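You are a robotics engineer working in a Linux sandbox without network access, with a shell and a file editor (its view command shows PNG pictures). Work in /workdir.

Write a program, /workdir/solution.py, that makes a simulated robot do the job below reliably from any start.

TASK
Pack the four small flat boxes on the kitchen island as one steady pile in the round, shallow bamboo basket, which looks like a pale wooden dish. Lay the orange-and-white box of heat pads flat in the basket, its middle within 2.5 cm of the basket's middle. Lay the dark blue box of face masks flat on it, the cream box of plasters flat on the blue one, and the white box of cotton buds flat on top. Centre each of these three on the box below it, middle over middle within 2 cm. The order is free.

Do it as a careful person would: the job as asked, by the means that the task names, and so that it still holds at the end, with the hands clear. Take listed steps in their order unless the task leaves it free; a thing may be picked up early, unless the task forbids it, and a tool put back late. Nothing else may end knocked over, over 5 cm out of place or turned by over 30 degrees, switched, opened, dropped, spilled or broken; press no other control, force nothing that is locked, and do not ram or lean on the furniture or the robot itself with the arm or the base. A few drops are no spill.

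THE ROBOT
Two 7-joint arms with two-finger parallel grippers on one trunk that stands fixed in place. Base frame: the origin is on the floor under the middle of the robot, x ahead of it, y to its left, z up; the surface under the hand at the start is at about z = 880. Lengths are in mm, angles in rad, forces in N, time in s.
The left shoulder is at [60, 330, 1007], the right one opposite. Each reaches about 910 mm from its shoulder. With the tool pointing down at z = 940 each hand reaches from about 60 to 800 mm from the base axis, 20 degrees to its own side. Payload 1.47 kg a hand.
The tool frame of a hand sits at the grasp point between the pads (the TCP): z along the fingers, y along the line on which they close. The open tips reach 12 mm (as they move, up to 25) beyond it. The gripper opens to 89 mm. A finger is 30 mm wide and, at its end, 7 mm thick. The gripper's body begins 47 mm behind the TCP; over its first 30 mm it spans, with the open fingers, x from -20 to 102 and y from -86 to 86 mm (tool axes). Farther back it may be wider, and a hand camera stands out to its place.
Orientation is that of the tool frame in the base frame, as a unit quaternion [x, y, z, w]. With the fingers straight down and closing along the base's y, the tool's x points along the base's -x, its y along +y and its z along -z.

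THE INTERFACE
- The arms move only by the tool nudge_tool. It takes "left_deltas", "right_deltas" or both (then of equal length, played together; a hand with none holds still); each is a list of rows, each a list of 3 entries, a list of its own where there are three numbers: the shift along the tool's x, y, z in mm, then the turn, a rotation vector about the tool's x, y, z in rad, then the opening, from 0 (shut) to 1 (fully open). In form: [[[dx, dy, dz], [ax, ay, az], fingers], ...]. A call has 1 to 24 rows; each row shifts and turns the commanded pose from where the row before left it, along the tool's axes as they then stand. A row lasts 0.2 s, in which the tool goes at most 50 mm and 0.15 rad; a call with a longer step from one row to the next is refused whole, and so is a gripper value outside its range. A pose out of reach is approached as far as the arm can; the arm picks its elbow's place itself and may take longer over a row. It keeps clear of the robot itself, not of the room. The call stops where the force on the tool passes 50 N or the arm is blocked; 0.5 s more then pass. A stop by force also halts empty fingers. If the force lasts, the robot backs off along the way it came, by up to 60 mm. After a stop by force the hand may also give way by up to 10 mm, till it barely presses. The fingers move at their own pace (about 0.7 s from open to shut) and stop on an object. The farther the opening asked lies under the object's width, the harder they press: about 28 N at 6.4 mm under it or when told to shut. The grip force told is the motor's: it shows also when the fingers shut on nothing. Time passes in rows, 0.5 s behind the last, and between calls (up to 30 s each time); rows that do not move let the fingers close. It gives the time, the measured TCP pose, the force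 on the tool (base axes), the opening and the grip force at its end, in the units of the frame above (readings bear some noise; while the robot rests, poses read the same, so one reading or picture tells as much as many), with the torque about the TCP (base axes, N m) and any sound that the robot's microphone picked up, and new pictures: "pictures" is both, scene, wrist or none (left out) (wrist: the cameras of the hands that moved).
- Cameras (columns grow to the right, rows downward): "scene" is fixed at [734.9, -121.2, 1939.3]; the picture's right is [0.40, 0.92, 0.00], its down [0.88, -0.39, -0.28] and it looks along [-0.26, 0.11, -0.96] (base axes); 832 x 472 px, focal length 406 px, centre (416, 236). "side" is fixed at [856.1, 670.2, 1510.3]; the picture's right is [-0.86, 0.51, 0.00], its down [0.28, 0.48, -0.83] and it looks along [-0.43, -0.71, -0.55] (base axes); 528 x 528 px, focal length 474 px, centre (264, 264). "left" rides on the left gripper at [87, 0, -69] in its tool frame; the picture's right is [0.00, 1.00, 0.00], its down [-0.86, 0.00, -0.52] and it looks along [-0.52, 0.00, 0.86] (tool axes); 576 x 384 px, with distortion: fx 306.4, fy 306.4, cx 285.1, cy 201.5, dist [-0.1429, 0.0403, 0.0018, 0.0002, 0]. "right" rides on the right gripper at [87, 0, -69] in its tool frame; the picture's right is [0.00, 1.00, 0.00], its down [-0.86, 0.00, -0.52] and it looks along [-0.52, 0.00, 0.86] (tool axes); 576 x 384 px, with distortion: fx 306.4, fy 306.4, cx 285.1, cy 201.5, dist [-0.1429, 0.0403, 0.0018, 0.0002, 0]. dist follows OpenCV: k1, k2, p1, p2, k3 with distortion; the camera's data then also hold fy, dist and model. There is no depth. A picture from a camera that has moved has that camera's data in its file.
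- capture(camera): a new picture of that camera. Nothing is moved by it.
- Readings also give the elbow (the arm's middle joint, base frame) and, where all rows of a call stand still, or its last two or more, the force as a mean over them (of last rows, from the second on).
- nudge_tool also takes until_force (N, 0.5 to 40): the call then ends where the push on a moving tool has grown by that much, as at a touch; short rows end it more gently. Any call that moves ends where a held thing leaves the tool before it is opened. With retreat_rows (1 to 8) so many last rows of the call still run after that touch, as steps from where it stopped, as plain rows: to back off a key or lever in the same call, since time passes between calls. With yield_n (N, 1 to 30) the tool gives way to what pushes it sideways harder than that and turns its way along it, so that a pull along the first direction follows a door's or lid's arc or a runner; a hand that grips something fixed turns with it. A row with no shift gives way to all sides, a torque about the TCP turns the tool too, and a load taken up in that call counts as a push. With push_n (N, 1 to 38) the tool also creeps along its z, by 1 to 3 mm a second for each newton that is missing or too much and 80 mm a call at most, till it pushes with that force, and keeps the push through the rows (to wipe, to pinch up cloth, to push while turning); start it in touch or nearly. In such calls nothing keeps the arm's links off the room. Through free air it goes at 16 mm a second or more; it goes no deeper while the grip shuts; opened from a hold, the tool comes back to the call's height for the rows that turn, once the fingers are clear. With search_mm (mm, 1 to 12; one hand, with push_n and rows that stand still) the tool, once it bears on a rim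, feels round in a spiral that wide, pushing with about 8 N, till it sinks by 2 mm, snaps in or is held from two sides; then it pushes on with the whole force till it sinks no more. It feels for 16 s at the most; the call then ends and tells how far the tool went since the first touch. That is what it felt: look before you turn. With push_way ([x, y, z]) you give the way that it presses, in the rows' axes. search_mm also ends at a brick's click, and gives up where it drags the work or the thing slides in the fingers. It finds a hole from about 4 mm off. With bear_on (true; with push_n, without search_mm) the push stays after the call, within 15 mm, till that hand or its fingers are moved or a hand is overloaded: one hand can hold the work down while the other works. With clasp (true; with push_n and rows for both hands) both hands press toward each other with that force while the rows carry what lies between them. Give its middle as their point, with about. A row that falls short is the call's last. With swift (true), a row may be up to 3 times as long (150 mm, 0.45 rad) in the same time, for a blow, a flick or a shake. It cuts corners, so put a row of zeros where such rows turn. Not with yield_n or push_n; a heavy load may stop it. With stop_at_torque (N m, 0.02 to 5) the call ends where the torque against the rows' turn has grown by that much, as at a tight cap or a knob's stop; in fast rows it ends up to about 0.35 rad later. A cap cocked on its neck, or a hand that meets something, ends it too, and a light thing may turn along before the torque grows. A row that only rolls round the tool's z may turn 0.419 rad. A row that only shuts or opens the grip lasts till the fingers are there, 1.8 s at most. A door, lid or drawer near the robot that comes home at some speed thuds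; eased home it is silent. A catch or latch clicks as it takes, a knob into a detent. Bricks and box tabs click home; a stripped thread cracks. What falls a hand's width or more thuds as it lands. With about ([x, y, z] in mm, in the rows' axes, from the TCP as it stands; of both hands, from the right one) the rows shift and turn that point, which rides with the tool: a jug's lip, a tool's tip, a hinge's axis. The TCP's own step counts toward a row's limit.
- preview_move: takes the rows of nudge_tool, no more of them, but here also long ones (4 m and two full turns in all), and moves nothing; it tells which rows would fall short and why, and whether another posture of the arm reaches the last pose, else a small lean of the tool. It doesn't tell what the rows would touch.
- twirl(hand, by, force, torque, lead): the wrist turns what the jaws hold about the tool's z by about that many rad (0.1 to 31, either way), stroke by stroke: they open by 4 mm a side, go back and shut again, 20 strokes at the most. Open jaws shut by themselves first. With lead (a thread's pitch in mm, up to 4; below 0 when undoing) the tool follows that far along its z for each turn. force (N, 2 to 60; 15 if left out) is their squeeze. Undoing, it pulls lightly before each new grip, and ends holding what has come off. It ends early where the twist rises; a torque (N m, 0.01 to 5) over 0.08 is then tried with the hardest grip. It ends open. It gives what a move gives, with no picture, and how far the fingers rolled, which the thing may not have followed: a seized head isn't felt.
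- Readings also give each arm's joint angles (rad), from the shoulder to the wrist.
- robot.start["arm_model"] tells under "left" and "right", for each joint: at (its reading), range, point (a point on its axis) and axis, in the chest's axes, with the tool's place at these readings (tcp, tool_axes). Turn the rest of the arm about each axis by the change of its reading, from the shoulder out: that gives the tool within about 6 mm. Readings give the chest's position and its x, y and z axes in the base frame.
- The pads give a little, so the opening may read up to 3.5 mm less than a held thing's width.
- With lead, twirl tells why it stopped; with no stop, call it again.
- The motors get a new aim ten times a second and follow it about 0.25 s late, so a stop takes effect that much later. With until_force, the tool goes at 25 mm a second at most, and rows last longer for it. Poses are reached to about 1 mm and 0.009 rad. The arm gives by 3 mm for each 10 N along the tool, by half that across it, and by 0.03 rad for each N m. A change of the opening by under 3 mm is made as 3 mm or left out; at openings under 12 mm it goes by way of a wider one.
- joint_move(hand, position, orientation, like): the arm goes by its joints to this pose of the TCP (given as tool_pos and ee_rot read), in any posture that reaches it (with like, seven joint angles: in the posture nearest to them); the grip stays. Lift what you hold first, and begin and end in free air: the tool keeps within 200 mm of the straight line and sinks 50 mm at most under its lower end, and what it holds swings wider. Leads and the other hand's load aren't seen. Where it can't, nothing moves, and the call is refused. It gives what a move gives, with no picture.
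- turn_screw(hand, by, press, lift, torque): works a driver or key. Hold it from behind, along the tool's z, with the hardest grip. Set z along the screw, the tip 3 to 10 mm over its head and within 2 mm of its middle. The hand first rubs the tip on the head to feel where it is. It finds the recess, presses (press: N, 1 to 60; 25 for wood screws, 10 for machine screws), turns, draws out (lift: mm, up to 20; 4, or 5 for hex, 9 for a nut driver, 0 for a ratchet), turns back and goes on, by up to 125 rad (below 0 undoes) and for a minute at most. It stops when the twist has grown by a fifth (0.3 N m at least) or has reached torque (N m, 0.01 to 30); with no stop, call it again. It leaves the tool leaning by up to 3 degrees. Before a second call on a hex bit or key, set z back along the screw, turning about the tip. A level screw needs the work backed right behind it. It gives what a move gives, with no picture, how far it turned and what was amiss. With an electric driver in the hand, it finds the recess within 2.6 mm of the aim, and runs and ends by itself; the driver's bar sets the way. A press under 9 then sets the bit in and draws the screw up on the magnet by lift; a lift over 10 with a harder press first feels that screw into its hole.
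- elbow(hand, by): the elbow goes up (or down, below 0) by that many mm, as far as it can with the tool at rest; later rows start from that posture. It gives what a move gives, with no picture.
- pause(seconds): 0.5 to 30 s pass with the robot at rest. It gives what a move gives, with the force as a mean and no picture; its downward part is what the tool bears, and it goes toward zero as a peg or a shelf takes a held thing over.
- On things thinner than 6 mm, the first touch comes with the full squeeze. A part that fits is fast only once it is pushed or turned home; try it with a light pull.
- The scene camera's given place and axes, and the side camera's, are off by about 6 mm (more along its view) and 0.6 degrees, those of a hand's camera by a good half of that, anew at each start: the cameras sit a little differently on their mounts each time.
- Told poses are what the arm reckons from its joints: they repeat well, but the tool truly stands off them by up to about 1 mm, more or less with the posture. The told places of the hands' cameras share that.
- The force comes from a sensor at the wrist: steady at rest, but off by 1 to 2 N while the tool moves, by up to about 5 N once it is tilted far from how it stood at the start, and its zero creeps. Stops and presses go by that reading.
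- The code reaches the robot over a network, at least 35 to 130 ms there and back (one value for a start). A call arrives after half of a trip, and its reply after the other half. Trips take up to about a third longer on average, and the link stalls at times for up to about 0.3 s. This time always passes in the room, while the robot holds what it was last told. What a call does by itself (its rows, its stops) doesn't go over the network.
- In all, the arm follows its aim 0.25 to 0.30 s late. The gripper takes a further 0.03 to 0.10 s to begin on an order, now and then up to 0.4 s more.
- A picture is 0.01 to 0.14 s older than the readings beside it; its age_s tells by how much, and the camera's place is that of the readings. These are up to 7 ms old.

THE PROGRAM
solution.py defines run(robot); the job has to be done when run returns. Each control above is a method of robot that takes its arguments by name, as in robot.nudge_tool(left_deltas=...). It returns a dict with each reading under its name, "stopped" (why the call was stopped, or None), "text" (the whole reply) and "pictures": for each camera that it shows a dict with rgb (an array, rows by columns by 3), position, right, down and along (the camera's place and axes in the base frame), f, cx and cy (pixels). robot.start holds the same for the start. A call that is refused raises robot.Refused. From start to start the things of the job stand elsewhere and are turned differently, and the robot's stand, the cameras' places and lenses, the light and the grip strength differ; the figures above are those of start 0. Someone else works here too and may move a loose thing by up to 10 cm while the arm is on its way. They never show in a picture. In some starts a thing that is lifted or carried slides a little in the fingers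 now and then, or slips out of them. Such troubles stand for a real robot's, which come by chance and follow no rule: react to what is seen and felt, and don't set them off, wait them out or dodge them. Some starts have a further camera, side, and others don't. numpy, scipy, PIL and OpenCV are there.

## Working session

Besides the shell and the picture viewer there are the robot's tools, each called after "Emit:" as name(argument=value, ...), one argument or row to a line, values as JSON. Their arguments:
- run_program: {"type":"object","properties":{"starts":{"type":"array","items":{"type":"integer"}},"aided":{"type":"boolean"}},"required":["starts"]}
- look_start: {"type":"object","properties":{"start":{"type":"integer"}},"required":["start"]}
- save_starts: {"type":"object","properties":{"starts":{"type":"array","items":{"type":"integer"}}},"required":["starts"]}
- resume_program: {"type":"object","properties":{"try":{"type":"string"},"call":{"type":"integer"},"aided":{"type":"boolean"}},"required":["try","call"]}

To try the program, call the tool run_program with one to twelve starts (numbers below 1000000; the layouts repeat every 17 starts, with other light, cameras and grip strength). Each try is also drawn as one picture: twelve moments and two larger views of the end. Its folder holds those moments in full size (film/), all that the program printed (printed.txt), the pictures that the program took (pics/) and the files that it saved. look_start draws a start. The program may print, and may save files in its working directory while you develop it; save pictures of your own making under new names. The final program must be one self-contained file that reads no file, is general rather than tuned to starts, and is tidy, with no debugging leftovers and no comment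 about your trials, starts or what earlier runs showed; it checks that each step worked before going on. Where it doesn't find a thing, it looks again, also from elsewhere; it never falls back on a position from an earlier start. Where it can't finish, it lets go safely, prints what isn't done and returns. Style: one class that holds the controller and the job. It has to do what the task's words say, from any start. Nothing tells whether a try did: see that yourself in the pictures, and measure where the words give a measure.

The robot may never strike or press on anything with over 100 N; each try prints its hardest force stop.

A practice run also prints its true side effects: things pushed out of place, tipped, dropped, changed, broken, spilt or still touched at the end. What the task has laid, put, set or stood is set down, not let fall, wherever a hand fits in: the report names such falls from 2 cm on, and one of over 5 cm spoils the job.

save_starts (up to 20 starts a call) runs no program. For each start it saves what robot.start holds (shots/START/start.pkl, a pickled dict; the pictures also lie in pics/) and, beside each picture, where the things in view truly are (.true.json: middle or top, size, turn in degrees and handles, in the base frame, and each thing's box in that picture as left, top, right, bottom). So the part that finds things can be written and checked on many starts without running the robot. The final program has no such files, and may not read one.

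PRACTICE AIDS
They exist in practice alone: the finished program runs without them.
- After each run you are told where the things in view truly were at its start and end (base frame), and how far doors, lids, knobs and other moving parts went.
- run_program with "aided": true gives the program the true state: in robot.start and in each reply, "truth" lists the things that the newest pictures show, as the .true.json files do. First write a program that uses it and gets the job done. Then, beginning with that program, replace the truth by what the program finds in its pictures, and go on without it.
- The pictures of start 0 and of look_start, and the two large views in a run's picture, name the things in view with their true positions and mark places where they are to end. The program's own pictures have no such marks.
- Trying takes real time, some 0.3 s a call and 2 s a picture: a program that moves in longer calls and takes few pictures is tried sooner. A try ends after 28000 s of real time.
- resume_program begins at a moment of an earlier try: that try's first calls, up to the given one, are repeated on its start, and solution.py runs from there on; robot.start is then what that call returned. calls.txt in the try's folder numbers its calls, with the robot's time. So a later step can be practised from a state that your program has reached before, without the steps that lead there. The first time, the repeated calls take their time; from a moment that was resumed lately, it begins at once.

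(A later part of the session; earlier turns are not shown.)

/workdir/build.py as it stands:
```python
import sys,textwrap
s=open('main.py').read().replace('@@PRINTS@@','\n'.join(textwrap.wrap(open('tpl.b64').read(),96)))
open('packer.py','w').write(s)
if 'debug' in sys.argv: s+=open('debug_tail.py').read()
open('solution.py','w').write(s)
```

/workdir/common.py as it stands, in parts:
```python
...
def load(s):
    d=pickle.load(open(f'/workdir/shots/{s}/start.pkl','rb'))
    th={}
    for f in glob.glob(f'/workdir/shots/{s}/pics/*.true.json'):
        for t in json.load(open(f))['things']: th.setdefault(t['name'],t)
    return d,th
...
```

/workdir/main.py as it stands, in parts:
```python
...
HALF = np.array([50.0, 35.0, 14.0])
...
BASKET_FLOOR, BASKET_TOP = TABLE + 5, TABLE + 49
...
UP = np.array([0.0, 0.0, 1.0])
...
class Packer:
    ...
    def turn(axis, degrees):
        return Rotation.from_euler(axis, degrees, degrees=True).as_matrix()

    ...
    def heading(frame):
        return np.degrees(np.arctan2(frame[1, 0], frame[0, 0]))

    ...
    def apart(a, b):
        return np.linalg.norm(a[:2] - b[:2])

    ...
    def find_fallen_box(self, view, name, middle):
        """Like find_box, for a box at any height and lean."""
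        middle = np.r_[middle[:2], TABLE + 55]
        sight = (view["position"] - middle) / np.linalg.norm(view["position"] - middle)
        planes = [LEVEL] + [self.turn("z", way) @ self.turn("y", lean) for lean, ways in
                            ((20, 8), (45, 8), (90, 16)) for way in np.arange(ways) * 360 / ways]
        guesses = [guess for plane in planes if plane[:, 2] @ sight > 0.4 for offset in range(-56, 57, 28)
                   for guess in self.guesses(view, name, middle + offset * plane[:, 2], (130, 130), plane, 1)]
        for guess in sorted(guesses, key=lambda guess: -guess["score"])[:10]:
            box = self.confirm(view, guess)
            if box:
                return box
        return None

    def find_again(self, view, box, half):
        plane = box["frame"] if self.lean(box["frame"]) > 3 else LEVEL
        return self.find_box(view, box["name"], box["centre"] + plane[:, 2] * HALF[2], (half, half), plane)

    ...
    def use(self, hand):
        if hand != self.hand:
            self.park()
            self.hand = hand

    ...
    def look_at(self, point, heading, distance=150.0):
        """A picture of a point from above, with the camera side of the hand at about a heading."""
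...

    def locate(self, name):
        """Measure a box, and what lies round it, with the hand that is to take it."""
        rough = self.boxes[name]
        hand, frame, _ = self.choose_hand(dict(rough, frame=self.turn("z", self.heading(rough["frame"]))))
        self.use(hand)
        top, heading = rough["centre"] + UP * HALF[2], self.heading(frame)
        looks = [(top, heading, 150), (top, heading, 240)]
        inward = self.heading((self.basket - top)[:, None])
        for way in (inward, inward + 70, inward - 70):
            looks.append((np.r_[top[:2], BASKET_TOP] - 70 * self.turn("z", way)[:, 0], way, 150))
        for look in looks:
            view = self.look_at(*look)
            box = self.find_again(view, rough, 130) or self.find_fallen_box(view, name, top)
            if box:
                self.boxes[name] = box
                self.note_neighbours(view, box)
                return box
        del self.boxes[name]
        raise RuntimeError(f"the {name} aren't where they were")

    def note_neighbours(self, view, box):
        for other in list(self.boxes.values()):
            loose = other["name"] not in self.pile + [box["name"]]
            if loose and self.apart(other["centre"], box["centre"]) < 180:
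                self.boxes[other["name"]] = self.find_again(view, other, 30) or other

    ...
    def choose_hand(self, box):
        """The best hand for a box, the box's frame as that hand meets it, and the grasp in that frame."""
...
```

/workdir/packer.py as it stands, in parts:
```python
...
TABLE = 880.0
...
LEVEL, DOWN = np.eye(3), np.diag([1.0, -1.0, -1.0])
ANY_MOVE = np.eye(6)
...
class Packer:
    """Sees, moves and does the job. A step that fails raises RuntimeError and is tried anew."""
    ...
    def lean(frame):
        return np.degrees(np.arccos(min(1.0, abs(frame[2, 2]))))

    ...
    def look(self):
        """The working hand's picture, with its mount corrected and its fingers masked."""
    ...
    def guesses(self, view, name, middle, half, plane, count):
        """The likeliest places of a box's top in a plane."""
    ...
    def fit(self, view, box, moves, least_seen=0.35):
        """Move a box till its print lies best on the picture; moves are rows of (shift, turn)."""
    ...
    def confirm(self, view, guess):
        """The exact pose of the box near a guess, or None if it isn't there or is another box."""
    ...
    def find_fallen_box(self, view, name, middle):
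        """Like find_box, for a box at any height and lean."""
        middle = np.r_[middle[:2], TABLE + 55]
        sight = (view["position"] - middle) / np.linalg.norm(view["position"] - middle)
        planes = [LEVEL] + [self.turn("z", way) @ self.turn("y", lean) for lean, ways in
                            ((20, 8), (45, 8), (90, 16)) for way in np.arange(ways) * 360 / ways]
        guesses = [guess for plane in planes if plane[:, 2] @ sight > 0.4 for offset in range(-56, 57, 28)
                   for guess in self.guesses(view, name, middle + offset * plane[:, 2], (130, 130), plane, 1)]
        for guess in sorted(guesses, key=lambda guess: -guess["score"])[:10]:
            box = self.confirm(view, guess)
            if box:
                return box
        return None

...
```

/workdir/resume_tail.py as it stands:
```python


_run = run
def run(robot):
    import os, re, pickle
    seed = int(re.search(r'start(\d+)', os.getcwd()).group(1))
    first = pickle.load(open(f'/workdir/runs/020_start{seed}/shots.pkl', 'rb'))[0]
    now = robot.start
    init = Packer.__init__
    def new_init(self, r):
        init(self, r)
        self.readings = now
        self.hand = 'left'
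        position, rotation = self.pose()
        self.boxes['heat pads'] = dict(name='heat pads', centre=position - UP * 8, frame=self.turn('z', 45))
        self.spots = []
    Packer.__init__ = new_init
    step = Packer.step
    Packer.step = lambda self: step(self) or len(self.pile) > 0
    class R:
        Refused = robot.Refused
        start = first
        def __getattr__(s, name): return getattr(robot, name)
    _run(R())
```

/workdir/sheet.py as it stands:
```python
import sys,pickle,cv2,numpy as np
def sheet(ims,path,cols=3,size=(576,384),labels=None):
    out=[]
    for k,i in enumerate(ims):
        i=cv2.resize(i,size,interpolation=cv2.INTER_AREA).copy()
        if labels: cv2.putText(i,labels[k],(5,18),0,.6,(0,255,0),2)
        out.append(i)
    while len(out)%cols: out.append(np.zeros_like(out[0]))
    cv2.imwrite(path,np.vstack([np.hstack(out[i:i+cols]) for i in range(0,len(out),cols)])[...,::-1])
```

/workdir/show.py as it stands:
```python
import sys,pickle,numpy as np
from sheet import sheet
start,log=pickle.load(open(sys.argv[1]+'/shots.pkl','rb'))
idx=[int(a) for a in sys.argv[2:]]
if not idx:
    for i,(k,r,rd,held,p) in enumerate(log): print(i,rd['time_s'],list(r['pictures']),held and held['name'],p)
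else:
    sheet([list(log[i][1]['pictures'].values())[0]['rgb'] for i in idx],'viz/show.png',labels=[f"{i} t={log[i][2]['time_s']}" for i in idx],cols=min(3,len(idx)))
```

```bash
cd /workdir && cat runs/022_start8/trace.txt | cut -c1-200 | head -40; python3 show.py runs/022_start8 | head -14
```

```text
4 53.5 find_basket (view, [560.0, 0.0, 908.0], (440, 520)) -> [552.5, 15.0, 924.0] 
4 53.5 find_box (view, heat pads, [560.0, 0.0, 908.0], (440, 520)) -> None 
4 53.5 find_box (view, face masks, [560.0, 0.0, 908.0], (440, 520)) -> <face masks [421.9, 198.5, 894.0] h45 l0.0 s0.96> 
4 53.5 find_box (view, plasters, [560.0, 0.0, 908.0], (440, 520)) -> <plasters [646.0, -274.5, 894.0] h46 l0.0 s0.94> 
4 53.5 find_box (view, cotton buds, [560.0, 0.0, 908.0], (440, 520)) -> <cotton buds [797.0, -287.0, 894.0] h46 l0.0 s0.95> 
4 53.5 recover () -> None 
4 53.5 sweep (heat pads) -> None 
4 53.5 choose_hand (<heat pads [463.4, 68.3, 968.1] h45 l0.0 s0.00>) -> (left, R(h45 l0), R(h0 l0)) 
6 59.6 find_box (view, heat pads, [463.4, 68.3, 982.1], (130, 130), R(h0 l0)) -> None 
6 59.6 find_fallen_box (view, heat pads, [463.4, 68.3, 982.1]) -> None 
8 71.2 find_box (view, heat pads, [463.4, 68.3, 982.1], (130, 130), R(h0 l0)) -> None 
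8 71.2 find_fallen_box (view, heat pads, [463.4, 68.3, 982.1]) -> None 
10 84.7 find_box (view, heat pads, [463.4, 68.3, 982.1], (130, 130), R(h0 l0)) -> None 
10 84.7 find_fallen_box (view, heat pads, [463.4, 68.3, 982.1]) -> None 
12 97.8 find_box (view, heat pads, [463.4, 68.3, 982.1], (130, 130), R(h0 l0)) -> None 
12 97.8 find_fallen_box (view, heat pads, [463.4, 68.3, 982.1]) -> None 
14 113.3 find_box (view, heat pads, [463.4, 68.3, 982.1], (130, 130), R(h0 l0)) -> None 
14 113.3 find_fallen_box (view, heat pads, [463.4, 68.3, 982.1]) -> None 
14 113.3 pick (heat pads) RAISED RuntimeError("the heat pads aren't where they were")
17 129.1 find_basket (view, [560.0, 0.0, 908.0], (440, 520)) -> [552.5, 15.0, 924.0] 
17 129.1 find_box (view, heat pads, [560.0, 0.0, 908.0], (440, 520)) -> None 
17 129.1 find_box (view, face masks, [560.0, 0.0, 908.0], (440, 520)) -> <face masks [421.9, 198.5, 894.0] h45 l0.0 s0.96> 
17 129.1 find_box (view, plasters, [560.0, 0.0, 908.0], (440, 520)) -> <plasters [646.0, -274.5, 894.0] h46 l0.0 s0.94> 
17 129.1 find_box (view, cotton buds, [560.0, 0.0, 908.0], (440, 520)) -> <cotton buds [797.0, -287.0, 894.0] h46 l0.0 s0.95> 
18 129.1 find_box (view, heat pads, [560.0, 0.0, 908.0], (440, 520)) -> None 
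25 147.1 find_basket (view, [552.5, 15.0, 924.0], (120, 120)) -> [551.0, 28.5, 924.0] 
25 147.1 inspect () -> None 
25 147.1 recover () -> None 
28 154.3 find_box (view, heat pads, [560.0, 0.0, 908.0], (440, 520)) -> None 
28 154.3 find_fallen_box (view, heat pads, [540.0, 0.0, 908.0]) -> None 
31 171.0 find_box (view, heat pads, [560.0, 0.0, 908.0], (440, 520)) -> None 
31 171.0 find_fallen_box (view, heat pads, [350.0, 120.0, 908.0]) -> None 
33 183.1 find_box (view, heat pads, [560.0, 0.0, 908.0], (440, 520)) -> None 
33 183.1 find_fallen_box (view, heat pads, [480.0, 280.0, 908.0]) -> None 
36 198.7 find_box (view, heat pads, [560.0, 0.0, 908.0], (440, 520)) -> None 
36 198.7 find_fallen_box (view, heat pads, [700.0, -200.0, 908.0]) -> None 
38 213.2 find_box (view, heat pads, [560.0, 0.0, 908.0], (440, 520)) -> None 
38 213.2 find_fallen_box (view, heat pads, [540.0, -260.0, 908.0]) -> None 
40 229.0 find_box (view, heat pads, [560.0, 0.0, 908.0], (440, 520)) -> None 
40 229.0 find_fallen_box (view, heat pads, [780.0, -30.0, 908.0]) -> None 
0 53.5 ['scene'] None 0
1 59.6 ['left'] None 0
2 71.2 ['left'] None 0
3 84.7 ['left'] None 0
4 97.8 ['left'] None 0
5 113.3 ['left'] None 0
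6 129.1 ['scene'] None 0
7 129.1 ['side'] None 0
8 136.9 ['right'] None 0
9 145.0 ['left'] None 0
10 147.1 ['left'] None 0
11 154.3 ['right'] None 0
12 171.0 ['left'] None 0
13 183.1 ['left'] None 0
```

```bash
cd /workdir && python3 show.py runs/022_start8 1 2 3 4 5 12
```

```text
(no output)
```

View /workdir/viz/show.png

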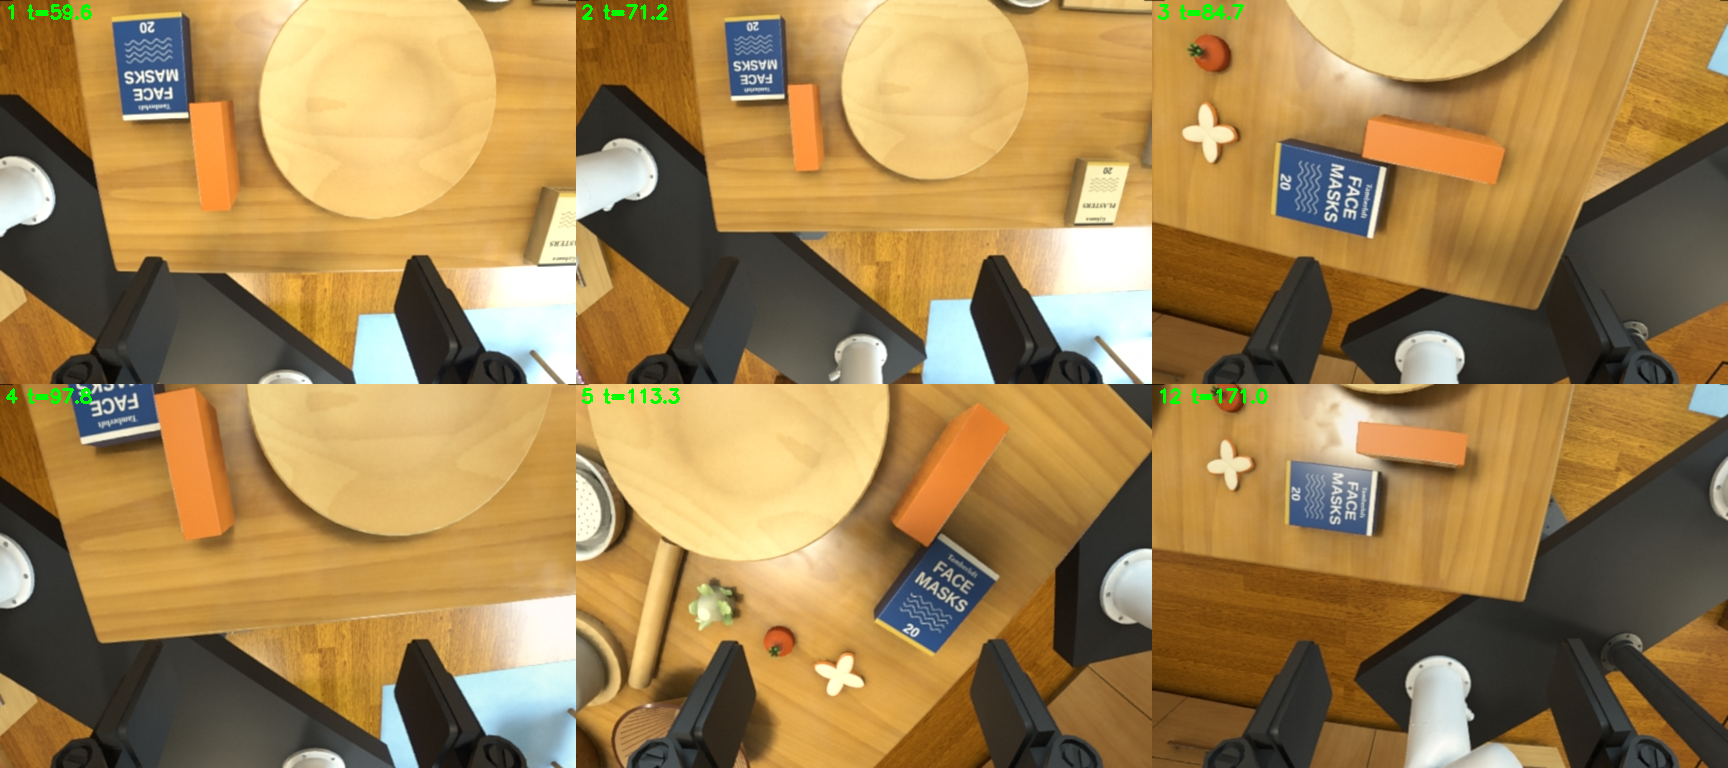

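```bash
cd /workdir && python3 - <<'E'
s=open('main.py').read()
old='''        inward = self.heading((self.basket - top)[:, None])
        for way in (inward, inward + 70, inward - 70):
            looks.append((np.r_[top[:2], BASKET_TOP] - 70 * self.turn("z", way)[:, 0], way, 150))
'''
new='''        aside = self.turn("z", heading)[:, 1]
        for shift in np.array([220, 160]) * np.sign(aside @ (top - self.basket)):
            looks.append((np.r_[top[:2], BASKET_TOP] + shift * aside, heading, 150))
'''
assert old in s
open('main.py','w').write(s.replace(old,new))
E
python3 build.py debug && cat resume_tail.py >> solution.py
```

```text
(no output)
```

Emit:
resume_program(
  try="020_start8",
  call=22,
  aided=true,
)

```text
start 8: the program ran to its end; ended at 784 s after 133 calls; force stops 0; side effects: heat pads boxs was dropped, not set down; heat pads box was let fall 5 cm into its place; picture: runs/023_start8/film.png
truly, at the start (base frame, mm): heat pads box middle [376.0, 98.0, 894.0], turned 135.0 degrees; fruit basket top [552.0, 28.0, 885.0], turned 135.0 degrees; face masks box middle [421.0, 212.0, 894.0], turned 135.0 degrees; plasters box middle [640.0, -261.0, 894.0], turned 135.0 degrees; cotton buds box middle [789.0, -274.0, 894.0], turned 135.0 degrees; mandarin peel middle [530.0, 290.0, 884.0], turned 135.0 degrees; bamboo basket middle [552.0, 28.0, 904.0], turned 135.0 degrees; carrot top middle [583.0, 237.0, 894.0], turned 175.0 degrees; cabbage core middle [635.0, 185.0, 896.0], turned -145.0 degrees; utensil top drawer middle [446.0, 35.0, 748.0], slid to 0.0 (shut 0.0, open 276.0); wooden pestle middle [707.0, 184.0, 891.0], turned 143.0 degrees
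truly, at the end (base frame, mm): heat pads box middle [407.0, 107.0, 914.0], turned -43.0 degrees; fruit basket top [552.0, 28.0, 885.0], turned 135.0 degrees; face masks box middle [421.0, 212.0, 894.0], turned 135.0 degrees; plasters box middle [640.0, -261.0, 894.0], turned 135.0 degrees; cotton buds box middle [789.0, -274.0, 894.0], turned 135.0 degrees; mandarin peel middle [530.0, 290.0, 884.0], turned 135.0 degrees; carrot top middle [583.0, 237.0, 894.0], turned 175.0 degrees
truly, parts that move: utensil top drawer slides from 0 (shut) to 276 (open) mm: 0 at the start, 0 to 0 on the way, 0 at the end; utensil second drawer slides from 0 (shut) to 276 (open) mm: 0 at the start, 0 to 0 on the way, 0 at the end; vacuum keeper lid turns from 0 (shut) to 100 (open) degrees: -0 at the start, -0 to -0 on the way, -0 at the end; seasoning top drawer slides from 0 (shut) to 276 (open) mm: 0 at the start, 0 to 0 on the way, 0 at the end
Setback: the heat pads aren't where they were.
Setback: the heat pads aren't found.
Setback: the heat pads aren't found.
Setback: the heat pads aren't found.
Setback: the heat pads aren't found.
Setback: the heat pads aren't found.
Not done: heat pads, face masks, plasters, cotton buds
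```

Emit:
resume_program(
  try="020_start2",
  call=23,
  aided=true,
)

```text
start 2: the program ran to its end; ended at 671 s after 124 calls; force stops 0; side effects: heat pads boxs was dropped, not set down; heat pads box was let fall 5 cm into its place; picture: runs/024_start2/film.png
truly, at the start (base frame, mm): heat pads box middle [290.0, 115.0, 894.0], turned 135.0 degrees; fruit basket top [552.0, 28.0, 885.0], turned 135.0 degrees; face masks box middle [421.0, 185.0, 894.0], turned 135.0 degrees; plasters box middle [772.0, -276.0, 894.0], turned 135.0 degrees; cotton buds box middle [701.0, -86.0, 894.0], turned 135.0 degrees; bamboo basket middle [552.0, 28.0, 904.0], turned 135.0 degrees; mandarin peel middle [530.0, 290.0, 884.0], turned 135.0 degrees; carrot top middle [583.0, 237.0, 894.0], turned 175.0 degrees; cabbage core middle [635.0, 185.0, 896.0], turned -145.0 degrees; utensil top drawer middle [446.0, 35.0, 748.0], slid to 0.0 (shut 0.0, open 276.0); wooden pestle middle [707.0, 184.0, 891.0], turned 143.0 degrees
truly, at the end (base frame, mm): heat pads box middle [406.0, 97.0, 915.0], turned -45.0 degrees; fruit basket top [552.0, 28.0, 885.0], turned 135.0 degrees; face masks box middle [421.0, 186.0, 894.0], turned 135.0 degrees; plasters box middle [772.0, -276.0, 894.0], turned 135.0 degrees; cotton buds box middle [701.0, -86.0, 894.0], turned 135.0 degrees; mandarin peel middle [530.0, 290.0, 884.0], turned 135.0 degrees; carrot top middle [583.0, 237.0, 894.0], turned 175.0 degrees; sesame pot middle [672.0, 481.0, 908.0], turned 135.0 degrees
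truly, parts that move: utensil top drawer slides from 0 (shut) to 276 (open) mm: 0 at the start, 0 to 0 on the way, 0 at the end; utensil second drawer slides from 0 (shut) to 276 (open) mm: 0 at the start, 0 to 0 on the way, 0 at the end; vacuum keeper lid turns from 0 (shut) to 100 (open) degrees: -0 at the start, -0 to -0 on the way, -0 at the end; seasoning top drawer slides from 0 (shut) to 276 (open) mm: 0 at the start, 0 to 0 on the way, 0 at the end
Setback: the heat pads aren't where they were.
Setback: the heat pads aren't found.
Setback: the heat pads aren't found.
Setback: the heat pads aren't found.
Setback: the heat pads aren't found.
Setback: the heat pads aren't found.
Not done: heat pads, face masks, plasters, cotton buds
```

```bash
cd /workdir && cat runs/023_start8/trace.txt | cut -c1-200 | sed -n 6,20p; python3 - <<'E'
import pickle
from sheet import sheet
ims=[];lab=[]
for r in ('023_start8','024_start2'):
    start,log=pickle.load(open(f'runs/{r}/shots.pkl','rb'))
    for i in (2,3,4):
        ims.append(list(log[i][1]['pictures'].values())[0]['rgb']); lab.append(f'{r} {i}')
sheet(ims,'viz/show.png',labels=lab,cols=3)
E
```

```text
4 53.5 recover () -> None 
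4 53.5 sweep (heat pads) -> None 
4 53.5 choose_hand (<heat pads [463.4, 68.3, 968.1] h45 l0.0 s0.00>) -> (left, R(h45 l0), R(h0 l0)) 
6 59.8 find_box (view, heat pads, [463.4, 68.3, 982.1], (130, 130), R(h0 l0)) -> None 
6 59.8 find_fallen_box (view, heat pads, [463.4, 68.3, 982.1]) -> None 
8 71.3 find_box (view, heat pads, [463.4, 68.3, 982.1], (130, 130), R(h0 l0)) -> None 
8 71.3 find_fallen_box (view, heat pads, [463.4, 68.3, 982.1]) -> None 
10 83.3 find_box (view, heat pads, [463.4, 68.3, 982.1], (130, 130), R(h0 l0)) -> None 
10 83.3 find_fallen_box (view, heat pads, [463.4, 68.3, 982.1]) -> None 
12 95.1 find_box (view, heat pads, [463.4, 68.3, 982.1], (130, 130), R(h0 l0)) -> None 
12 95.1 find_fallen_box (view, heat pads, [463.4, 68.3, 982.1]) -> None 
12 95.1 pick (heat pads) RAISED RuntimeError("the heat pads aren't where they were")
15 108.7 find_basket (view, [560.0, 0.0, 908.0], (440, 520)) -> [552.5, 15.0, 924.0] 
15 108.7 find_box (view, heat pads, [560.0, 0.0, 908.0], (440, 520)) -> None 
15 108.7 find_box (view, face masks, [560.0, 0.0, 908.0], (440, 520)) -> <face masks [421.9, 198.5, 894.0] h45 l0.0 s0.96> 
```

View /workdir/viz/show.png

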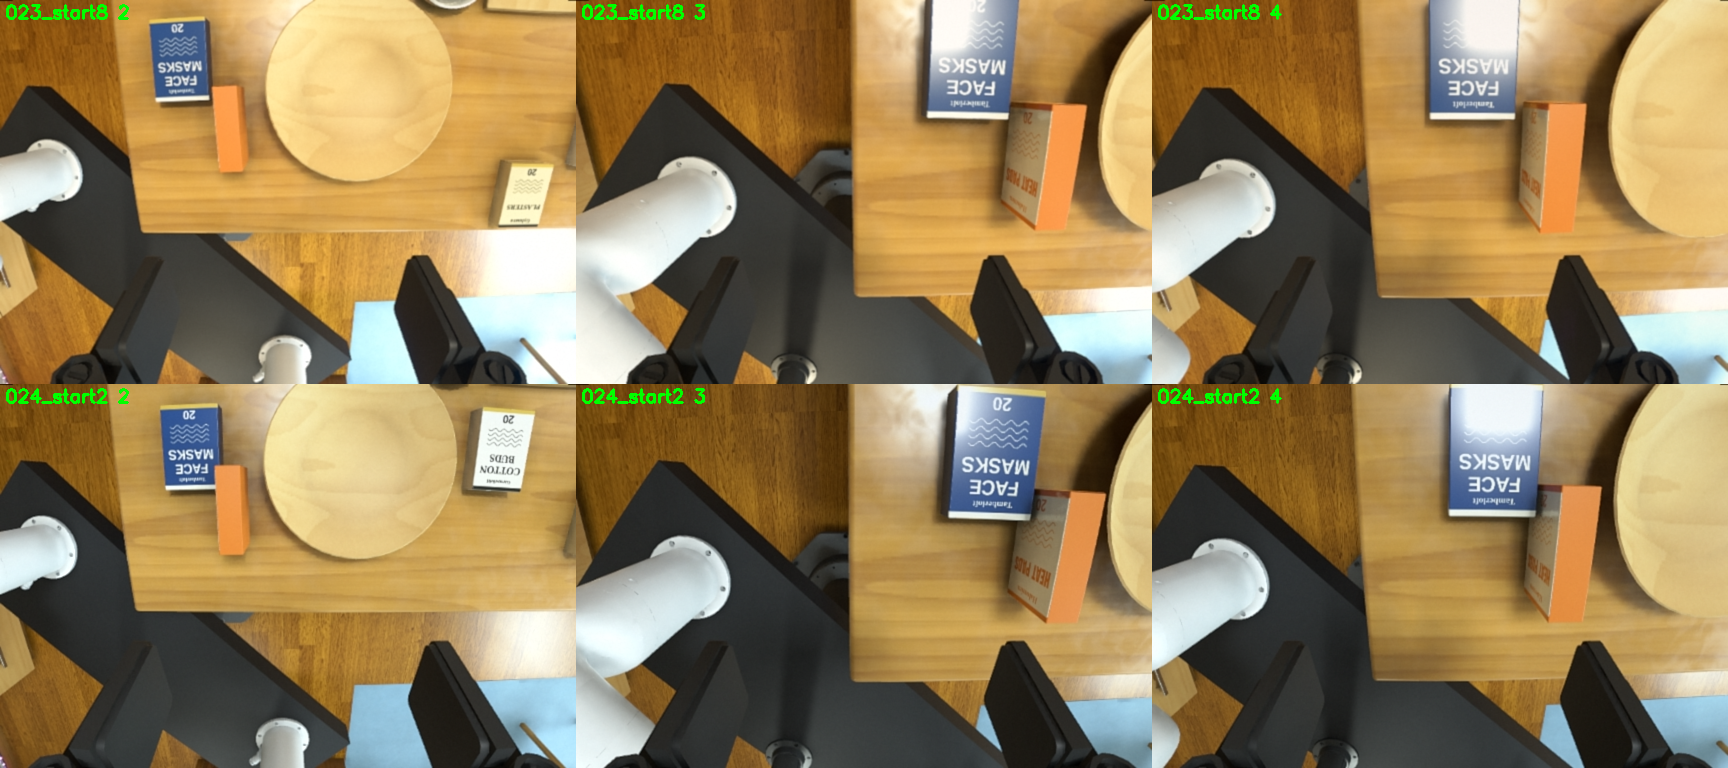

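```bash
cd /workdir && cat > t_edge.py <<'E'
import pickle, numpy as np, cv2, time
import packer; from packer import *
for run_,true in (('023_start8',(407,107,914)),('024_start2',(406,97,915))):
    start,log=pickle.load(open(f'runs/{run_}/shots.pkl','rb'))
    class R:
        pass
    R.start=start
    P=Packer(R); P.basket=np.array([552,28,924.]); P.hand='left'
    for i in (3,4):
        R.capture=staticmethod(lambda camera: log[i][1]); P.readings=log[i][2]
        view=P.look()
        best=[]
        for way in (135,):
          for spin in (90,270):
            frame=P.turn('z',way)@P.turn('y',90)@P.turn('z',spin)
            g=dict(name='heat pads',centre=np.array(true,float),frame=frame)
            b=P.fit(view,g,ANY_MOVE); b2=P.fit(view,b,ANY_MOVE)
            print(run_,i,spin,np.round(b['centre']),round(b['score'],2),round(b2['score'],2),P.lean(b2['frame']))
        plane=P.turn('z',135)@P.turn('y',90)
        middle=np.array([463.4,68.3,TABLE+55]); sight=view['position']-middle; sight/=np.linalg.norm(sight)
        print(' sight',plane[:,2]@sight, view['position'])
        for off in range(-56,85,14):
            for g in P.guesses(view,'heat pads',middle+off*plane[:,2],(130,130),plane,1):
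                b=P.confirm(view,g)
                print('   ',off,np.round(g['centre']),round(float(g['score']),2), b and (np.round(b['centre']),round(b['score'],2)))
E
python3 t_edge.py
```

```text
023_start8 3 90 [407. 107. 917.] 0.26 0.25 89.97920881479669
023_start8 3 270 [406. 106. 912.] 0.88 0.88 89.07896375921462
 sight 0.6873863206512968 [ 334.37683061  251.38826395 1165.03225376]
    -56 [527.  33. 868.] 0.27 None
    -42 [540.  66. 885.] 0.26 None
    -28 [486.  32. 805.] 0.3 None
    -14 [476.  41. 822.] 0.3 None
    0 [466.  51. 840.] 0.27 None
    14 [451.  56. 810.] 0.34 None
    28 [420.  45. 832.] 0.34 None
    42 [417.  62. 855.] 0.38 None
    56 [412.  77. 875.] 0.46 None
    70 [410.  94. 895.] 0.59 (array([406., 106., 912.]), 0.88)
    84 [405. 109. 920.] 0.61 (array([406., 106., 912.]), 0.88)
023_start8 4 90 [406. 107. 917.] 0.3 0.3 88.89287980718471
023_start8 4 270 [406. 107. 912.] 0.76 0.76 89.39043237928107
 sight 0.5668097228845308 [ 377.77950621  209.88143864 1165.13374389]
    -56 [548.  54. 828.] 0.23 None
    -42 [540.  66. 852.] 0.23 None
    -28 [532.  77. 880.] 0.22 None
    -14 [520.  86. 888.] 0.2 None
    0 [507.  92. 925.] 0.21 None
    14 [495. 100. 940.] 0.22 None
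    28 [450.  75. 825.] 0.21 None
    42 [431.  76. 805.] 0.35 None
    56 [404.  68. 848.] 0.33 None
    70 [406.  90. 882.] 0.44 None
    84 [405. 109. 922.] 0.58 (array([406., 107., 912.]), 0.76)
024_start2 3 90 [408.  95. 911.] 0.24 0.25 88.84322969554572
024_start2 3 270 [407.  96. 913.] 0.76 0.76 89.8645986056059
 sight 0.7027680628461014 [ 331.27189044  243.88277609 1153.10911459]
    -56 [509.  15. 818.] 0.26 None
    -42 [491.  16. 810.] 0.28 None
    -28 [491.  37. 850.] 0.25 None
    -14 [480.  45. 865.] 0.27 None
    0 [457.  42. 815.] 0.31 None
    14 [456.  61. 865.] 0.31 None
    28 [446.  71. 882.] 0.38 None
    42 [415.  60. 872.] 0.41 None
    56 [411.  75. 892.] 0.39 None
    70 [408.  92. 910.] 0.59 (array([407.,  95., 913.]), 0.76)
    84 [405. 109. 932.] 0.39 (array([407.,  96., 913.]), 0.76)
024_start2 4 90 [407.  97. 918.] 0.23 0.22 89.96115792475777
024_start2 4 270 [407.  96. 912.] 0.68 0.68 89.59471786280739
 sight 0.578467020901171 [ 374.07116687  200.50776181 1153.80400525]
    -56 [550.  56. 835.] 0.25 None
    -42 [542.  68. 860.] 0.25 None
    -28 [532.  77. 885.] 0.24 None
    -14 [517.  82. 905.] 0.23 None
    0 [507.  92. 930.] 0.25 None
    14 [499. 104. 955.] 0.23 None
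    28 [438.  62. 805.] 0.33 None
    42 [405.  49. 840.] 0.32 None
    56 [405.  70. 875.] 0.41 None
    70 [406.  90. 908.] 0.52 (array([407.,  96., 913.]), 0.68)
    84 [407. 111. 942.] 0.35 None
```

```bash
cd /workdir && sed -i 's/for offset in range(-56, 57, 28)/for offset in range(-56, 85, 28)/' main.py && python3 build.py debug && cat resume_tail.py >> solution.py
```

```text
(no output)
```

Emit:
resume_program(
  try="020_start8",
  call=22,
  aided=true,
)

```text
start 8: the program ran to its end; ended at 169 s after 37 calls; force stops 0; side effects: none; picture: runs/025_start8/film.png
truly, at the start (base frame, mm): heat pads box middle [376.0, 98.0, 894.0], turned 135.0 degrees; fruit basket top [552.0, 28.0, 885.0], turned 135.0 degrees; face masks box middle [421.0, 212.0, 894.0], turned 135.0 degrees; plasters box middle [640.0, -261.0, 894.0], turned 135.0 degrees; cotton buds box middle [789.0, -274.0, 894.0], turned 135.0 degrees; mandarin peel middle [530.0, 290.0, 884.0], turned 135.0 degrees; bamboo basket middle [552.0, 28.0, 904.0], turned 135.0 degrees; carrot top middle [583.0, 237.0, 894.0], turned 175.0 degrees; cabbage core middle [635.0, 185.0, 896.0], turned -145.0 degrees; utensil top drawer middle [446.0, 35.0, 748.0], slid to 0.0 (shut 0.0, open 276.0); wooden pestle middle [707.0, 184.0, 891.0], turned 143.0 degrees
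truly, at the end (base frame, mm): heat pads box middle [554.0, 32.0, 899.0], turned 145.0 degrees; fruit basket top [552.0, 28.0, 885.0], turned 135.0 degrees; face masks box middle [421.0, 212.0, 894.0], turned 135.0 degrees; plasters box middle [640.0, -261.0, 894.0], turned 135.0 degrees; cotton buds box middle [789.0, -274.0, 894.0], turned 135.0 degrees; bamboo basket middle [552.0, 28.0, 904.0], turned 135.0 degrees; cabbage core middle [635.0, 185.0, 896.0], turned -145.0 degrees; carrot top middle [583.0, 237.0, 894.0], turned 175.0 degrees; radish grating dish middle [742.0, 57.0, 892.0], turned 135.0 degrees; wooden pestle middle [707.0, 184.0, 891.0], turned 143.0 degrees; mandarin peel middle [530.0, 290.0, 884.0], turned 135.0 degrees; utensil top drawer middle [446.0, 35.0, 748.0], slid to 0.0 (shut 0.0, open 276.0); ridged mortar middle [714.0, 332.0, 911.0], turned 135.0 degrees; pickling cucumber middle [867.0, 10.0, 903.0], turned 127.0 degrees; pickling weight middle [838.0, 216.0, 942.0], turned 135.0 degrees; wooden board middle [873.0, 4.0, 886.0], turned 135.0 degrees
truly, parts that move: utensil top drawer slides from 0 (shut) to 276 (open) mm: 0 at the start, 0 to 0 on the way, 0 at the end; utensil second drawer slides from 0 (shut) to 276 (open) mm: 0 at the start, 0 to 0 on the way, 0 at the end
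Done: the four boxes are piled in the basket.
```

Emit:
resume_program(
  try="020_start2",
  call=23,
  aided=true,
)

```text
start 2: the program ran to its end; ended at 771 s after 124 calls; force stops 0; side effects: heat pads boxs was dropped, not set down; heat pads box was let fall 5 cm into its place; picture: runs/026_start2/film.png
truly, at the start (base frame, mm): heat pads box middle [290.0, 115.0, 894.0], turned 135.0 degrees; fruit basket top [552.0, 28.0, 885.0], turned 135.0 degrees; face masks box middle [421.0, 185.0, 894.0], turned 135.0 degrees; plasters box middle [772.0, -276.0, 894.0], turned 135.0 degrees; cotton buds box middle [701.0, -86.0, 894.0], turned 135.0 degrees; bamboo basket middle [552.0, 28.0, 904.0], turned 135.0 degrees; mandarin peel middle [530.0, 290.0, 884.0], turned 135.0 degrees; carrot top middle [583.0, 237.0, 894.0], turned 175.0 degrees; cabbage core middle [635.0, 185.0, 896.0], turned -145.0 degrees; utensil top drawer middle [446.0, 35.0, 748.0], slid to 0.0 (shut 0.0, open 276.0); wooden pestle middle [707.0, 184.0, 891.0], turned 143.0 degrees
truly, at the end (base frame, mm): heat pads box middle [406.0, 97.0, 915.0], turned -45.0 degrees; fruit basket top [552.0, 28.0, 885.0], turned 135.0 degrees; face masks box middle [421.0, 186.0, 894.0], turned 135.0 degrees; plasters box middle [772.0, -276.0, 894.0], turned 135.0 degrees; cotton buds box middle [701.0, -86.0, 894.0], turned 135.0 degrees; mandarin peel middle [530.0, 290.0, 884.0], turned 135.0 degrees; carrot top middle [583.0, 237.0, 894.0], turned 175.0 degrees; sesame pot middle [672.0, 481.0, 908.0], turned 135.0 degrees
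truly, parts that move: utensil top drawer slides from 0 (shut) to 276 (open) mm: 0 at the start, 0 to 0 on the way, 0 at the end; utensil second drawer slides from 0 (shut) to 276 (open) mm: 0 at the start, 0 to 0 on the way, 0 at the end; vacuum keeper lid turns from 0 (shut) to 100 (open) degrees: -0 at the start, -0 to -0 on the way, -0 at the end; seasoning top drawer slides from 0 (shut) to 276 (open) mm: 0 at the start, 0 to 0 on the way, 0 at the end
Setback: the heat pads aren't where they were.
Setback: the heat pads aren't found.
Setback: the heat pads aren't found.
Setback: the heat pads aren't found.
Setback: the heat pads aren't found.
Setback: the heat pads aren't found.
Not done: heat pads, face masks, plasters, cotton buds
```

```bash
cd /workdir && cat runs/025_start8/trace.txt | cut -c1-200 | sed -n 6,40p; cat > t_edge2.py <<'E'
import pickle, numpy as np, cv2, time
import packer; from packer import *
start,log=pickle.load(open(f'runs/026_start2/shots.pkl','rb'))
class R: pass
R.start=start
P=Packer(R); P.basket=np.array([552,28,924.]); P.hand='left'
for i in (3,4):
    R.capture=staticmethod(lambda camera: log[i][1]); P.readings=log[i][2]
    view=P.look()
    middle=np.array([463.7,63,TABLE+55]); sight=view['position']-middle; sight/=np.linalg.norm(sight)
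    planes = [LEVEL] + [P.turn("z", way) @ P.turn("y", lean) for lean, ways in ((20, 8), (45, 8), (90, 16)) for way in np.arange(ways) * 360 / ways]
    t=time.time()
    gs=[g for plane in planes if plane[:,2]@sight>0.4 for off in range(-56,85,14) for g in P.guesses(view,'heat pads',middle+off*plane[:,2],(130,130),plane,1)]
    print(len(gs), time.time()-t)
    for g in sorted(gs,key=lambda g:-g['score'])[:16]:
        b=P.confirm(view,g)
        print('   ',np.round(g['centre']),round(P.lean(g['frame'])),round(float(g['score']),2), b and (np.round(b['centre']),round(b['score'],2)))
E
python3 t_edge2.py
```

```text
4 53.6 recover () -> None 
4 53.6 sweep (heat pads) -> None 
4 53.6 choose_hand (<heat pads [463.4, 68.3, 968.1] h45 l0.0 s0.00>) -> (left, R(h45 l0), R(h0 l0)) 
6 60.4 find_box (view, heat pads, [463.4, 68.3, 982.1], (130, 130), R(h0 l0)) -> None 
6 60.4 find_fallen_box (view, heat pads, [463.4, 68.3, 982.1]) -> None 
8 75.8 find_box (view, heat pads, [463.4, 68.3, 982.1], (130, 130), R(h0 l0)) -> None 
8 75.8 find_fallen_box (view, heat pads, [463.4, 68.3, 982.1]) -> None 
10 90.8 find_box (view, heat pads, [463.4, 68.3, 982.1], (130, 130), R(h0 l0)) -> None 
10 90.8 find_fallen_box (view, heat pads, [463.4, 68.3, 982.1]) -> <heat pads [406.7, 106.8, 913.0] h47 l89.2 s0.88> 
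10 90.8 find_box (view, face masks, [421.9, 198.5, 908.0], (30, 30), R(h0 l0)) -> <face masks [420.8, 213.2, 894.0] h45 l0.0 s0.91> 
12 111.1 feel (([412.6, 101.3, 961.0], R(h-33 l0)), 4, 60) -> 0.8 [0.0, -0.5, 0.4] None
13 112.3 tip_back (<heat pads [406.7, 106.8, 913.0] h47 l89.2 s0.88>) -> None 
13 112.3 choose_hand (<heat pads [432.2, 82.9, 913.0] h-33 l0.0 s0.88>) -> (left, R(h-33 l0), R(h0 l0)) 
15 113.5 find_box (view, heat pads, [432.2, 82.9, 927.0], (130, 130), R(h0 l0)) -> None 
15 113.5 find_fallen_box (view, heat pads, [432.2, 82.9, 927.0]) -> <heat pads [421.5, 93.5, 914.1] h55 l47.4 s0.89> 
15 113.5 find_box (view, face masks, [420.8, 213.2, 908.0], (30, 30), R(h0 l0)) -> <face masks [420.0, 213.6, 894.0] h45 l0.0 s0.96> 
15 113.5 choose_hand (<heat pads [421.5, 93.5, 914.1] h55 l47.4 s0.89>) -> (left, R(h55 l47), R(h0 l0)) 
   plan (6.6, [408.4, 102.7, 928.8], 84.0)
17 130.3 find_box (view, heat pads, [413.0, 99.4, 923.6], (25, 25), R(h55 l47)) -> <heat pads [421.6, 90.3, 912.2] h53 l45.8 s0.95> 
18 133.0 feel (([408.5, 99.5, 926.9], R(h55 l47)), 6, 3) -> 0.5 [-0.2, -0.6, -0.3] None
19 133.0 still_there (view, <heat pads [421.6, 90.3, 912.2] h53 l45.8 s0.95>) -> True 
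19 133.0 reach_round (<heat pads [421.5, 93.5, 914.1] h55 l47.4 s0.89>, R(h55 l47), R(h0 l0)) -> True 
20 134.8 pick (heat pads) -> None 
22 139.4 look_past_box () -> view <heat pads [-1.4, -0.4, 22.5] h-0 l1.5 s0.00>
22 139.4 find_basket (view, [552.5, 15.0, 924.0], (5, 5)) -> None 
22 139.4 find_basket (view, [552.5, 15.0, 924.0], (110, 110)) -> [551.0, 28.5, 924.0] 
22 139.4 see_support (R(h55 l0)) -> True 
24 142.3 look_past_box () -> view <heat pads [-1.8, -0.4, 22.5] h0 l1.9 s0.00>
24 142.3 find_basket (view, [551.0, 28.5, 924.0], (5, 5)) -> [552.5, 30.0, 924.0] 
26 147.9 feel (([552.0, 29.2, 911.6], R(h55 l2)), 3, 14.0) -> 9.8 [0.0, -0.5, -0.3] stopped in row 10 
28 149.9 set_down ([551.0, 28.5, 885.0], R(h55 l0)) -> True 
28 149.9 lay_on_pile () -> None 
37 168.7 find_basket (view, [551.0, 28.5, 924.0], (120, 120)) -> [551.0, 28.5, 924.0] 
37 168.7 find_box (view, heat pads, [550.9, 28.1, 912.8], (100, 100), R(h0 l0)) -> <heat pads [553.9, 32.5, 899.0] h55 l0.0 s0.90> 
37 168.7 inspect () -> None 
209 24.36994194984436
    [428. 166. 854.] 20 0.54 None
    [426. 168. 862.] 20 0.53 None
    [421. 169. 867.] 20 0.51 None
    [424. 170. 868.] 20 0.5 None
    [421. 173. 865.] 0 0.5 None
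    [410.  88. 905.] 90 0.5 (array([406.,  96., 914.]), 0.76)
    [429. 165. 858.] 45 0.49 None
    [416. 170. 875.] 20 0.48 None
    [421. 176. 879.] 20 0.48 None
    [458. 182. 847.] 45 0.48 None
    [426. 168. 873.] 45 0.47 None
    [424. 173. 876.] 20 0.47 None
    [431. 163. 841.] 20 0.47 None
    [419. 143. 835.] 45 0.47 None
    [438. 179. 851.] 45 0.47 None
    [436. 190. 880.] 20 0.47 None
198 20.887250900268555
    [419. 178. 879.] 20 0.51 None
    [419. 175. 865.] 20 0.5 None
    [419. 176. 865.] 0 0.5 None
    [433. 185. 851.] 45 0.48 None
    [416. 174. 874.] 20 0.47 None
    [421. 173. 851.] 20 0.47 None
    [416. 173. 865.] 20 0.47 None
    [414. 172. 860.] 20 0.47 None
    [402. 157. 813.] 45 0.46 None
    [422. 176. 860.] 20 0.46 None
    [431. 183. 849.] 20 0.46 None
    [419. 178. 874.] 20 0.45 None
    [431. 186. 871.] 45 0.45 None
    [419. 175. 880.] 20 0.45 None
    [422. 184. 893.] 45 0.45 None
    [437. 181. 830.] 45 0.45 None
```

```bash
cd /workdir && python3 - <<'E'
s=open('main.py').read()
old='''        for guess in sorted(guesses, key=lambda guess: -guess["score"])[:10]:
'''
new='''        guesses = [guess for guess in guesses if guess["centre"][2] > TABLE - 10]
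        for guess in sorted(guesses, key=lambda guess: -guess["score"])[:16]:
'''
assert old in s
open('main.py','w').write(s.replace(old,new))
E
python3 build.py && cat > t_edge3.py <<'E'
import pickle, numpy as np, cv2, time
import packer; from packer import *
for r,idx,mid in (('026_start2',(3,4),(463.7,63)),('025_start8',(3,),(463.4,68.3)),('021_start8',(8,),(464.3,67.5))):
    start,log=pickle.load(open(f'runs/{r}/shots.pkl','rb'))
    class R: pass
    R.start=start
    P=Packer(R); P.basket=np.array([552,28,924.]); P.hand='left'
    for i in idx:
        R.capture=staticmethod(lambda camera: log[i][1]); P.readings=log[i][2]
        t=time.time(); b=P.find_fallen_box(P.look(),'heat pads',np.array(mid))
        print(r,i,b and (np.round(b['centre']),round(b['score'],2),P.lean(b['frame'])),time.time()-t)
E
python3 t_edge3.py
```

```text
026_start2 3 (array([406.,  96., 915.]), 0.76, np.float64(89.90150016237013)) 17.83555006980896
026_start2 4 (array([406.,  96., 913.]), 0.67, np.float64(89.61777419151048)) 15.191592693328857
025_start8 3 (array([407., 107., 913.]), 0.88, np.float64(89.19449526693815)) 13.55003547668457
021_start8 8 (array([411.,  89., 912.]), 0.87, np.float64(46.25423896786409)) 10.874793291091919
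```

```bash
cd /workdir && python3 - <<'E'
s=open('main.py').read()
a=s.index('    def locate(self, name):'); b=s.index('    def note_neighbours')
new='''    def locate(self, name):
        """Measure a box, and what lies round it, with the hand that is to take it.

        Near the basket a fallen box may stand on edge, so there it is also sought from the side.
        """
        rough = self.boxes[name]
        hand, frame, _ = self.choose_hand(dict(rough, frame=self.turn("z", self.heading(rough["frame"]))))
        self.use(hand)
        top, heading = rough["centre"] + UP * HALF[2], self.heading(frame)
        looks = [(top, heading, 150), (top, heading, 240)]
        if self.apart(top, self.basket) < 180:
            outward = frame[:, 1] * np.sign(frame[:, 1] @ (top - self.basket))
            looks += [(np.r_[top[:2], BASKET_TOP] + aside * outward, heading, 150) for aside in (220, 160)]
        for look in looks:
            view = self.look_at(*look)
            box = self.find_again(view, rough, 130) or self.find_fallen_box(view, name, top)
            if box:
                self.boxes[name] = box
                self.note_neighbours(view, box)
                return box
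            self.boxes.pop(name, None)
        raise RuntimeError(f"the {name} aren't where they were")

'''
open('main.py','w').write(s[:a]+new+s[b:])
E
python3 build.py debug && cat resume_tail.py >> solution.py
```

```text
(no output)
```

Emit:
resume_program(
  try="020_start2",
  call=23,
  aided=true,
)

```text
start 2: the program ran to its end; ended at 172 s after 39 calls; force stops 0; side effects: none; picture: runs/027_start2/film.png
truly, at the start (base frame, mm): heat pads box middle [290.0, 115.0, 894.0], turned 135.0 degrees; fruit basket top [552.0, 28.0, 885.0], turned 135.0 degrees; face masks box middle [421.0, 185.0, 894.0], turned 135.0 degrees; plasters box middle [772.0, -276.0, 894.0], turned 135.0 degrees; cotton buds box middle [701.0, -86.0, 894.0], turned 135.0 degrees; bamboo basket middle [552.0, 28.0, 904.0], turned 135.0 degrees; mandarin peel middle [530.0, 290.0, 884.0], turned 135.0 degrees; carrot top middle [583.0, 237.0, 894.0], turned 175.0 degrees; cabbage core middle [635.0, 185.0, 896.0], turned -145.0 degrees; utensil top drawer middle [446.0, 35.0, 748.0], slid to 0.0 (shut 0.0, open 276.0); wooden pestle middle [707.0, 184.0, 891.0], turned 143.0 degrees
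truly, at the end (base frame, mm): heat pads box middle [561.0, 28.0, 899.0], turned 149.0 degrees; fruit basket top [552.0, 28.0, 885.0], turned 134.0 degrees; face masks box middle [419.0, 188.0, 894.0], turned 132.0 degrees; plasters box middle [772.0, -276.0, 894.0], turned 135.0 degrees; cotton buds box middle [701.0, -86.0, 894.0], turned 135.0 degrees; bamboo basket middle [552.0, 28.0, 904.0], turned 134.0 degrees; cabbage core middle [635.0, 185.0, 896.0], turned -145.0 degrees; carrot top middle [583.0, 237.0, 894.0], turned 175.0 degrees; radish grating dish middle [742.0, 57.0, 892.0], turned 135.0 degrees; wooden pestle middle [707.0, 184.0, 891.0], turned 143.0 degrees; mandarin peel middle [530.0, 290.0, 884.0], turned 135.0 degrees; utensil top drawer middle [446.0, 35.0, 748.0], slid to 0.0 (shut 0.0, open 276.0); pickling cucumber middle [867.0, 10.0, 903.0], turned 127.0 degrees; ridged mortar middle [714.0, 332.0, 911.0], turned 135.0 degrees; pickling weight middle [838.0, 216.0, 942.0], turned 135.0 degrees; wooden board middle [873.0, 4.0, 886.0], turned 135.0 degrees
truly, parts that move: utensil top drawer slides from 0 (shut) to 276 (open) mm: 0 at the start, 0 to 0 on the way, 0 at the end; utensil second drawer slides from 0 (shut) to 276 (open) mm: 0 at the start, 0 to 0 on the way, 0 at the end
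Done: the four boxes are piled in the basket.
```

```bash
cd /workdir && cp main.py main_v5.py && python3 build.py debug && cat events.py
```

```text
import sys,glob,re,numpy as np
for pat in sys.argv[1:]:
  for d in sorted(glob.glob(f'runs/{pat}*'),key=lambda d:(d[5:8],int(d.split('start')[1]))):
    L=open(d+'/trace.txt').read().splitlines(); ev=[]; held={}; left=[]
    for l in L:
        if 'reach_round' in l and l.rstrip().endswith('False'): ev.append('MISS:'+re.search(r'<(\w+)',l)[1]+'@'+l.split()[0])
        if 'RAISED' in l and l.split()[2] in('pick','lay_on_pile','put_aside','inspect','recover','sweep'): ev.append('ERR@'+l.split()[0]+':'+l.split('RAISED')[1][14:70])
        if 'make_room' in l: ev.append('slide:'+l.split('->')[1].strip())
        if 'find_fallen_box' in l: ev.append('fallen:'+l.split('->')[1].strip())
        if 'still_there' in l and 'False' in l: ev.append('notthere@'+l.split()[0])
        if 'set_down' in l and 'False' in l: ev.append('norest@'+l.split()[0])
        m=re.search(r'look_past_box.*<(\w+).* \[(.*)\] h\S+ l(\S+)',l)
        if m: held[m[1]]=f"{m[1][:4]}({m[2].split(',')[0]},{m[2].split(',')[2].strip()},{float(m[3]):.0f})"
        m=re.search(r'feel .*3, 1[34].0\) -> (\S+)',l)
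        if m: left.append(m[1])
    print(d[5:],' '.join(held.values()),'left',','.join(left),'|',' '.join(ev)[:420])
```

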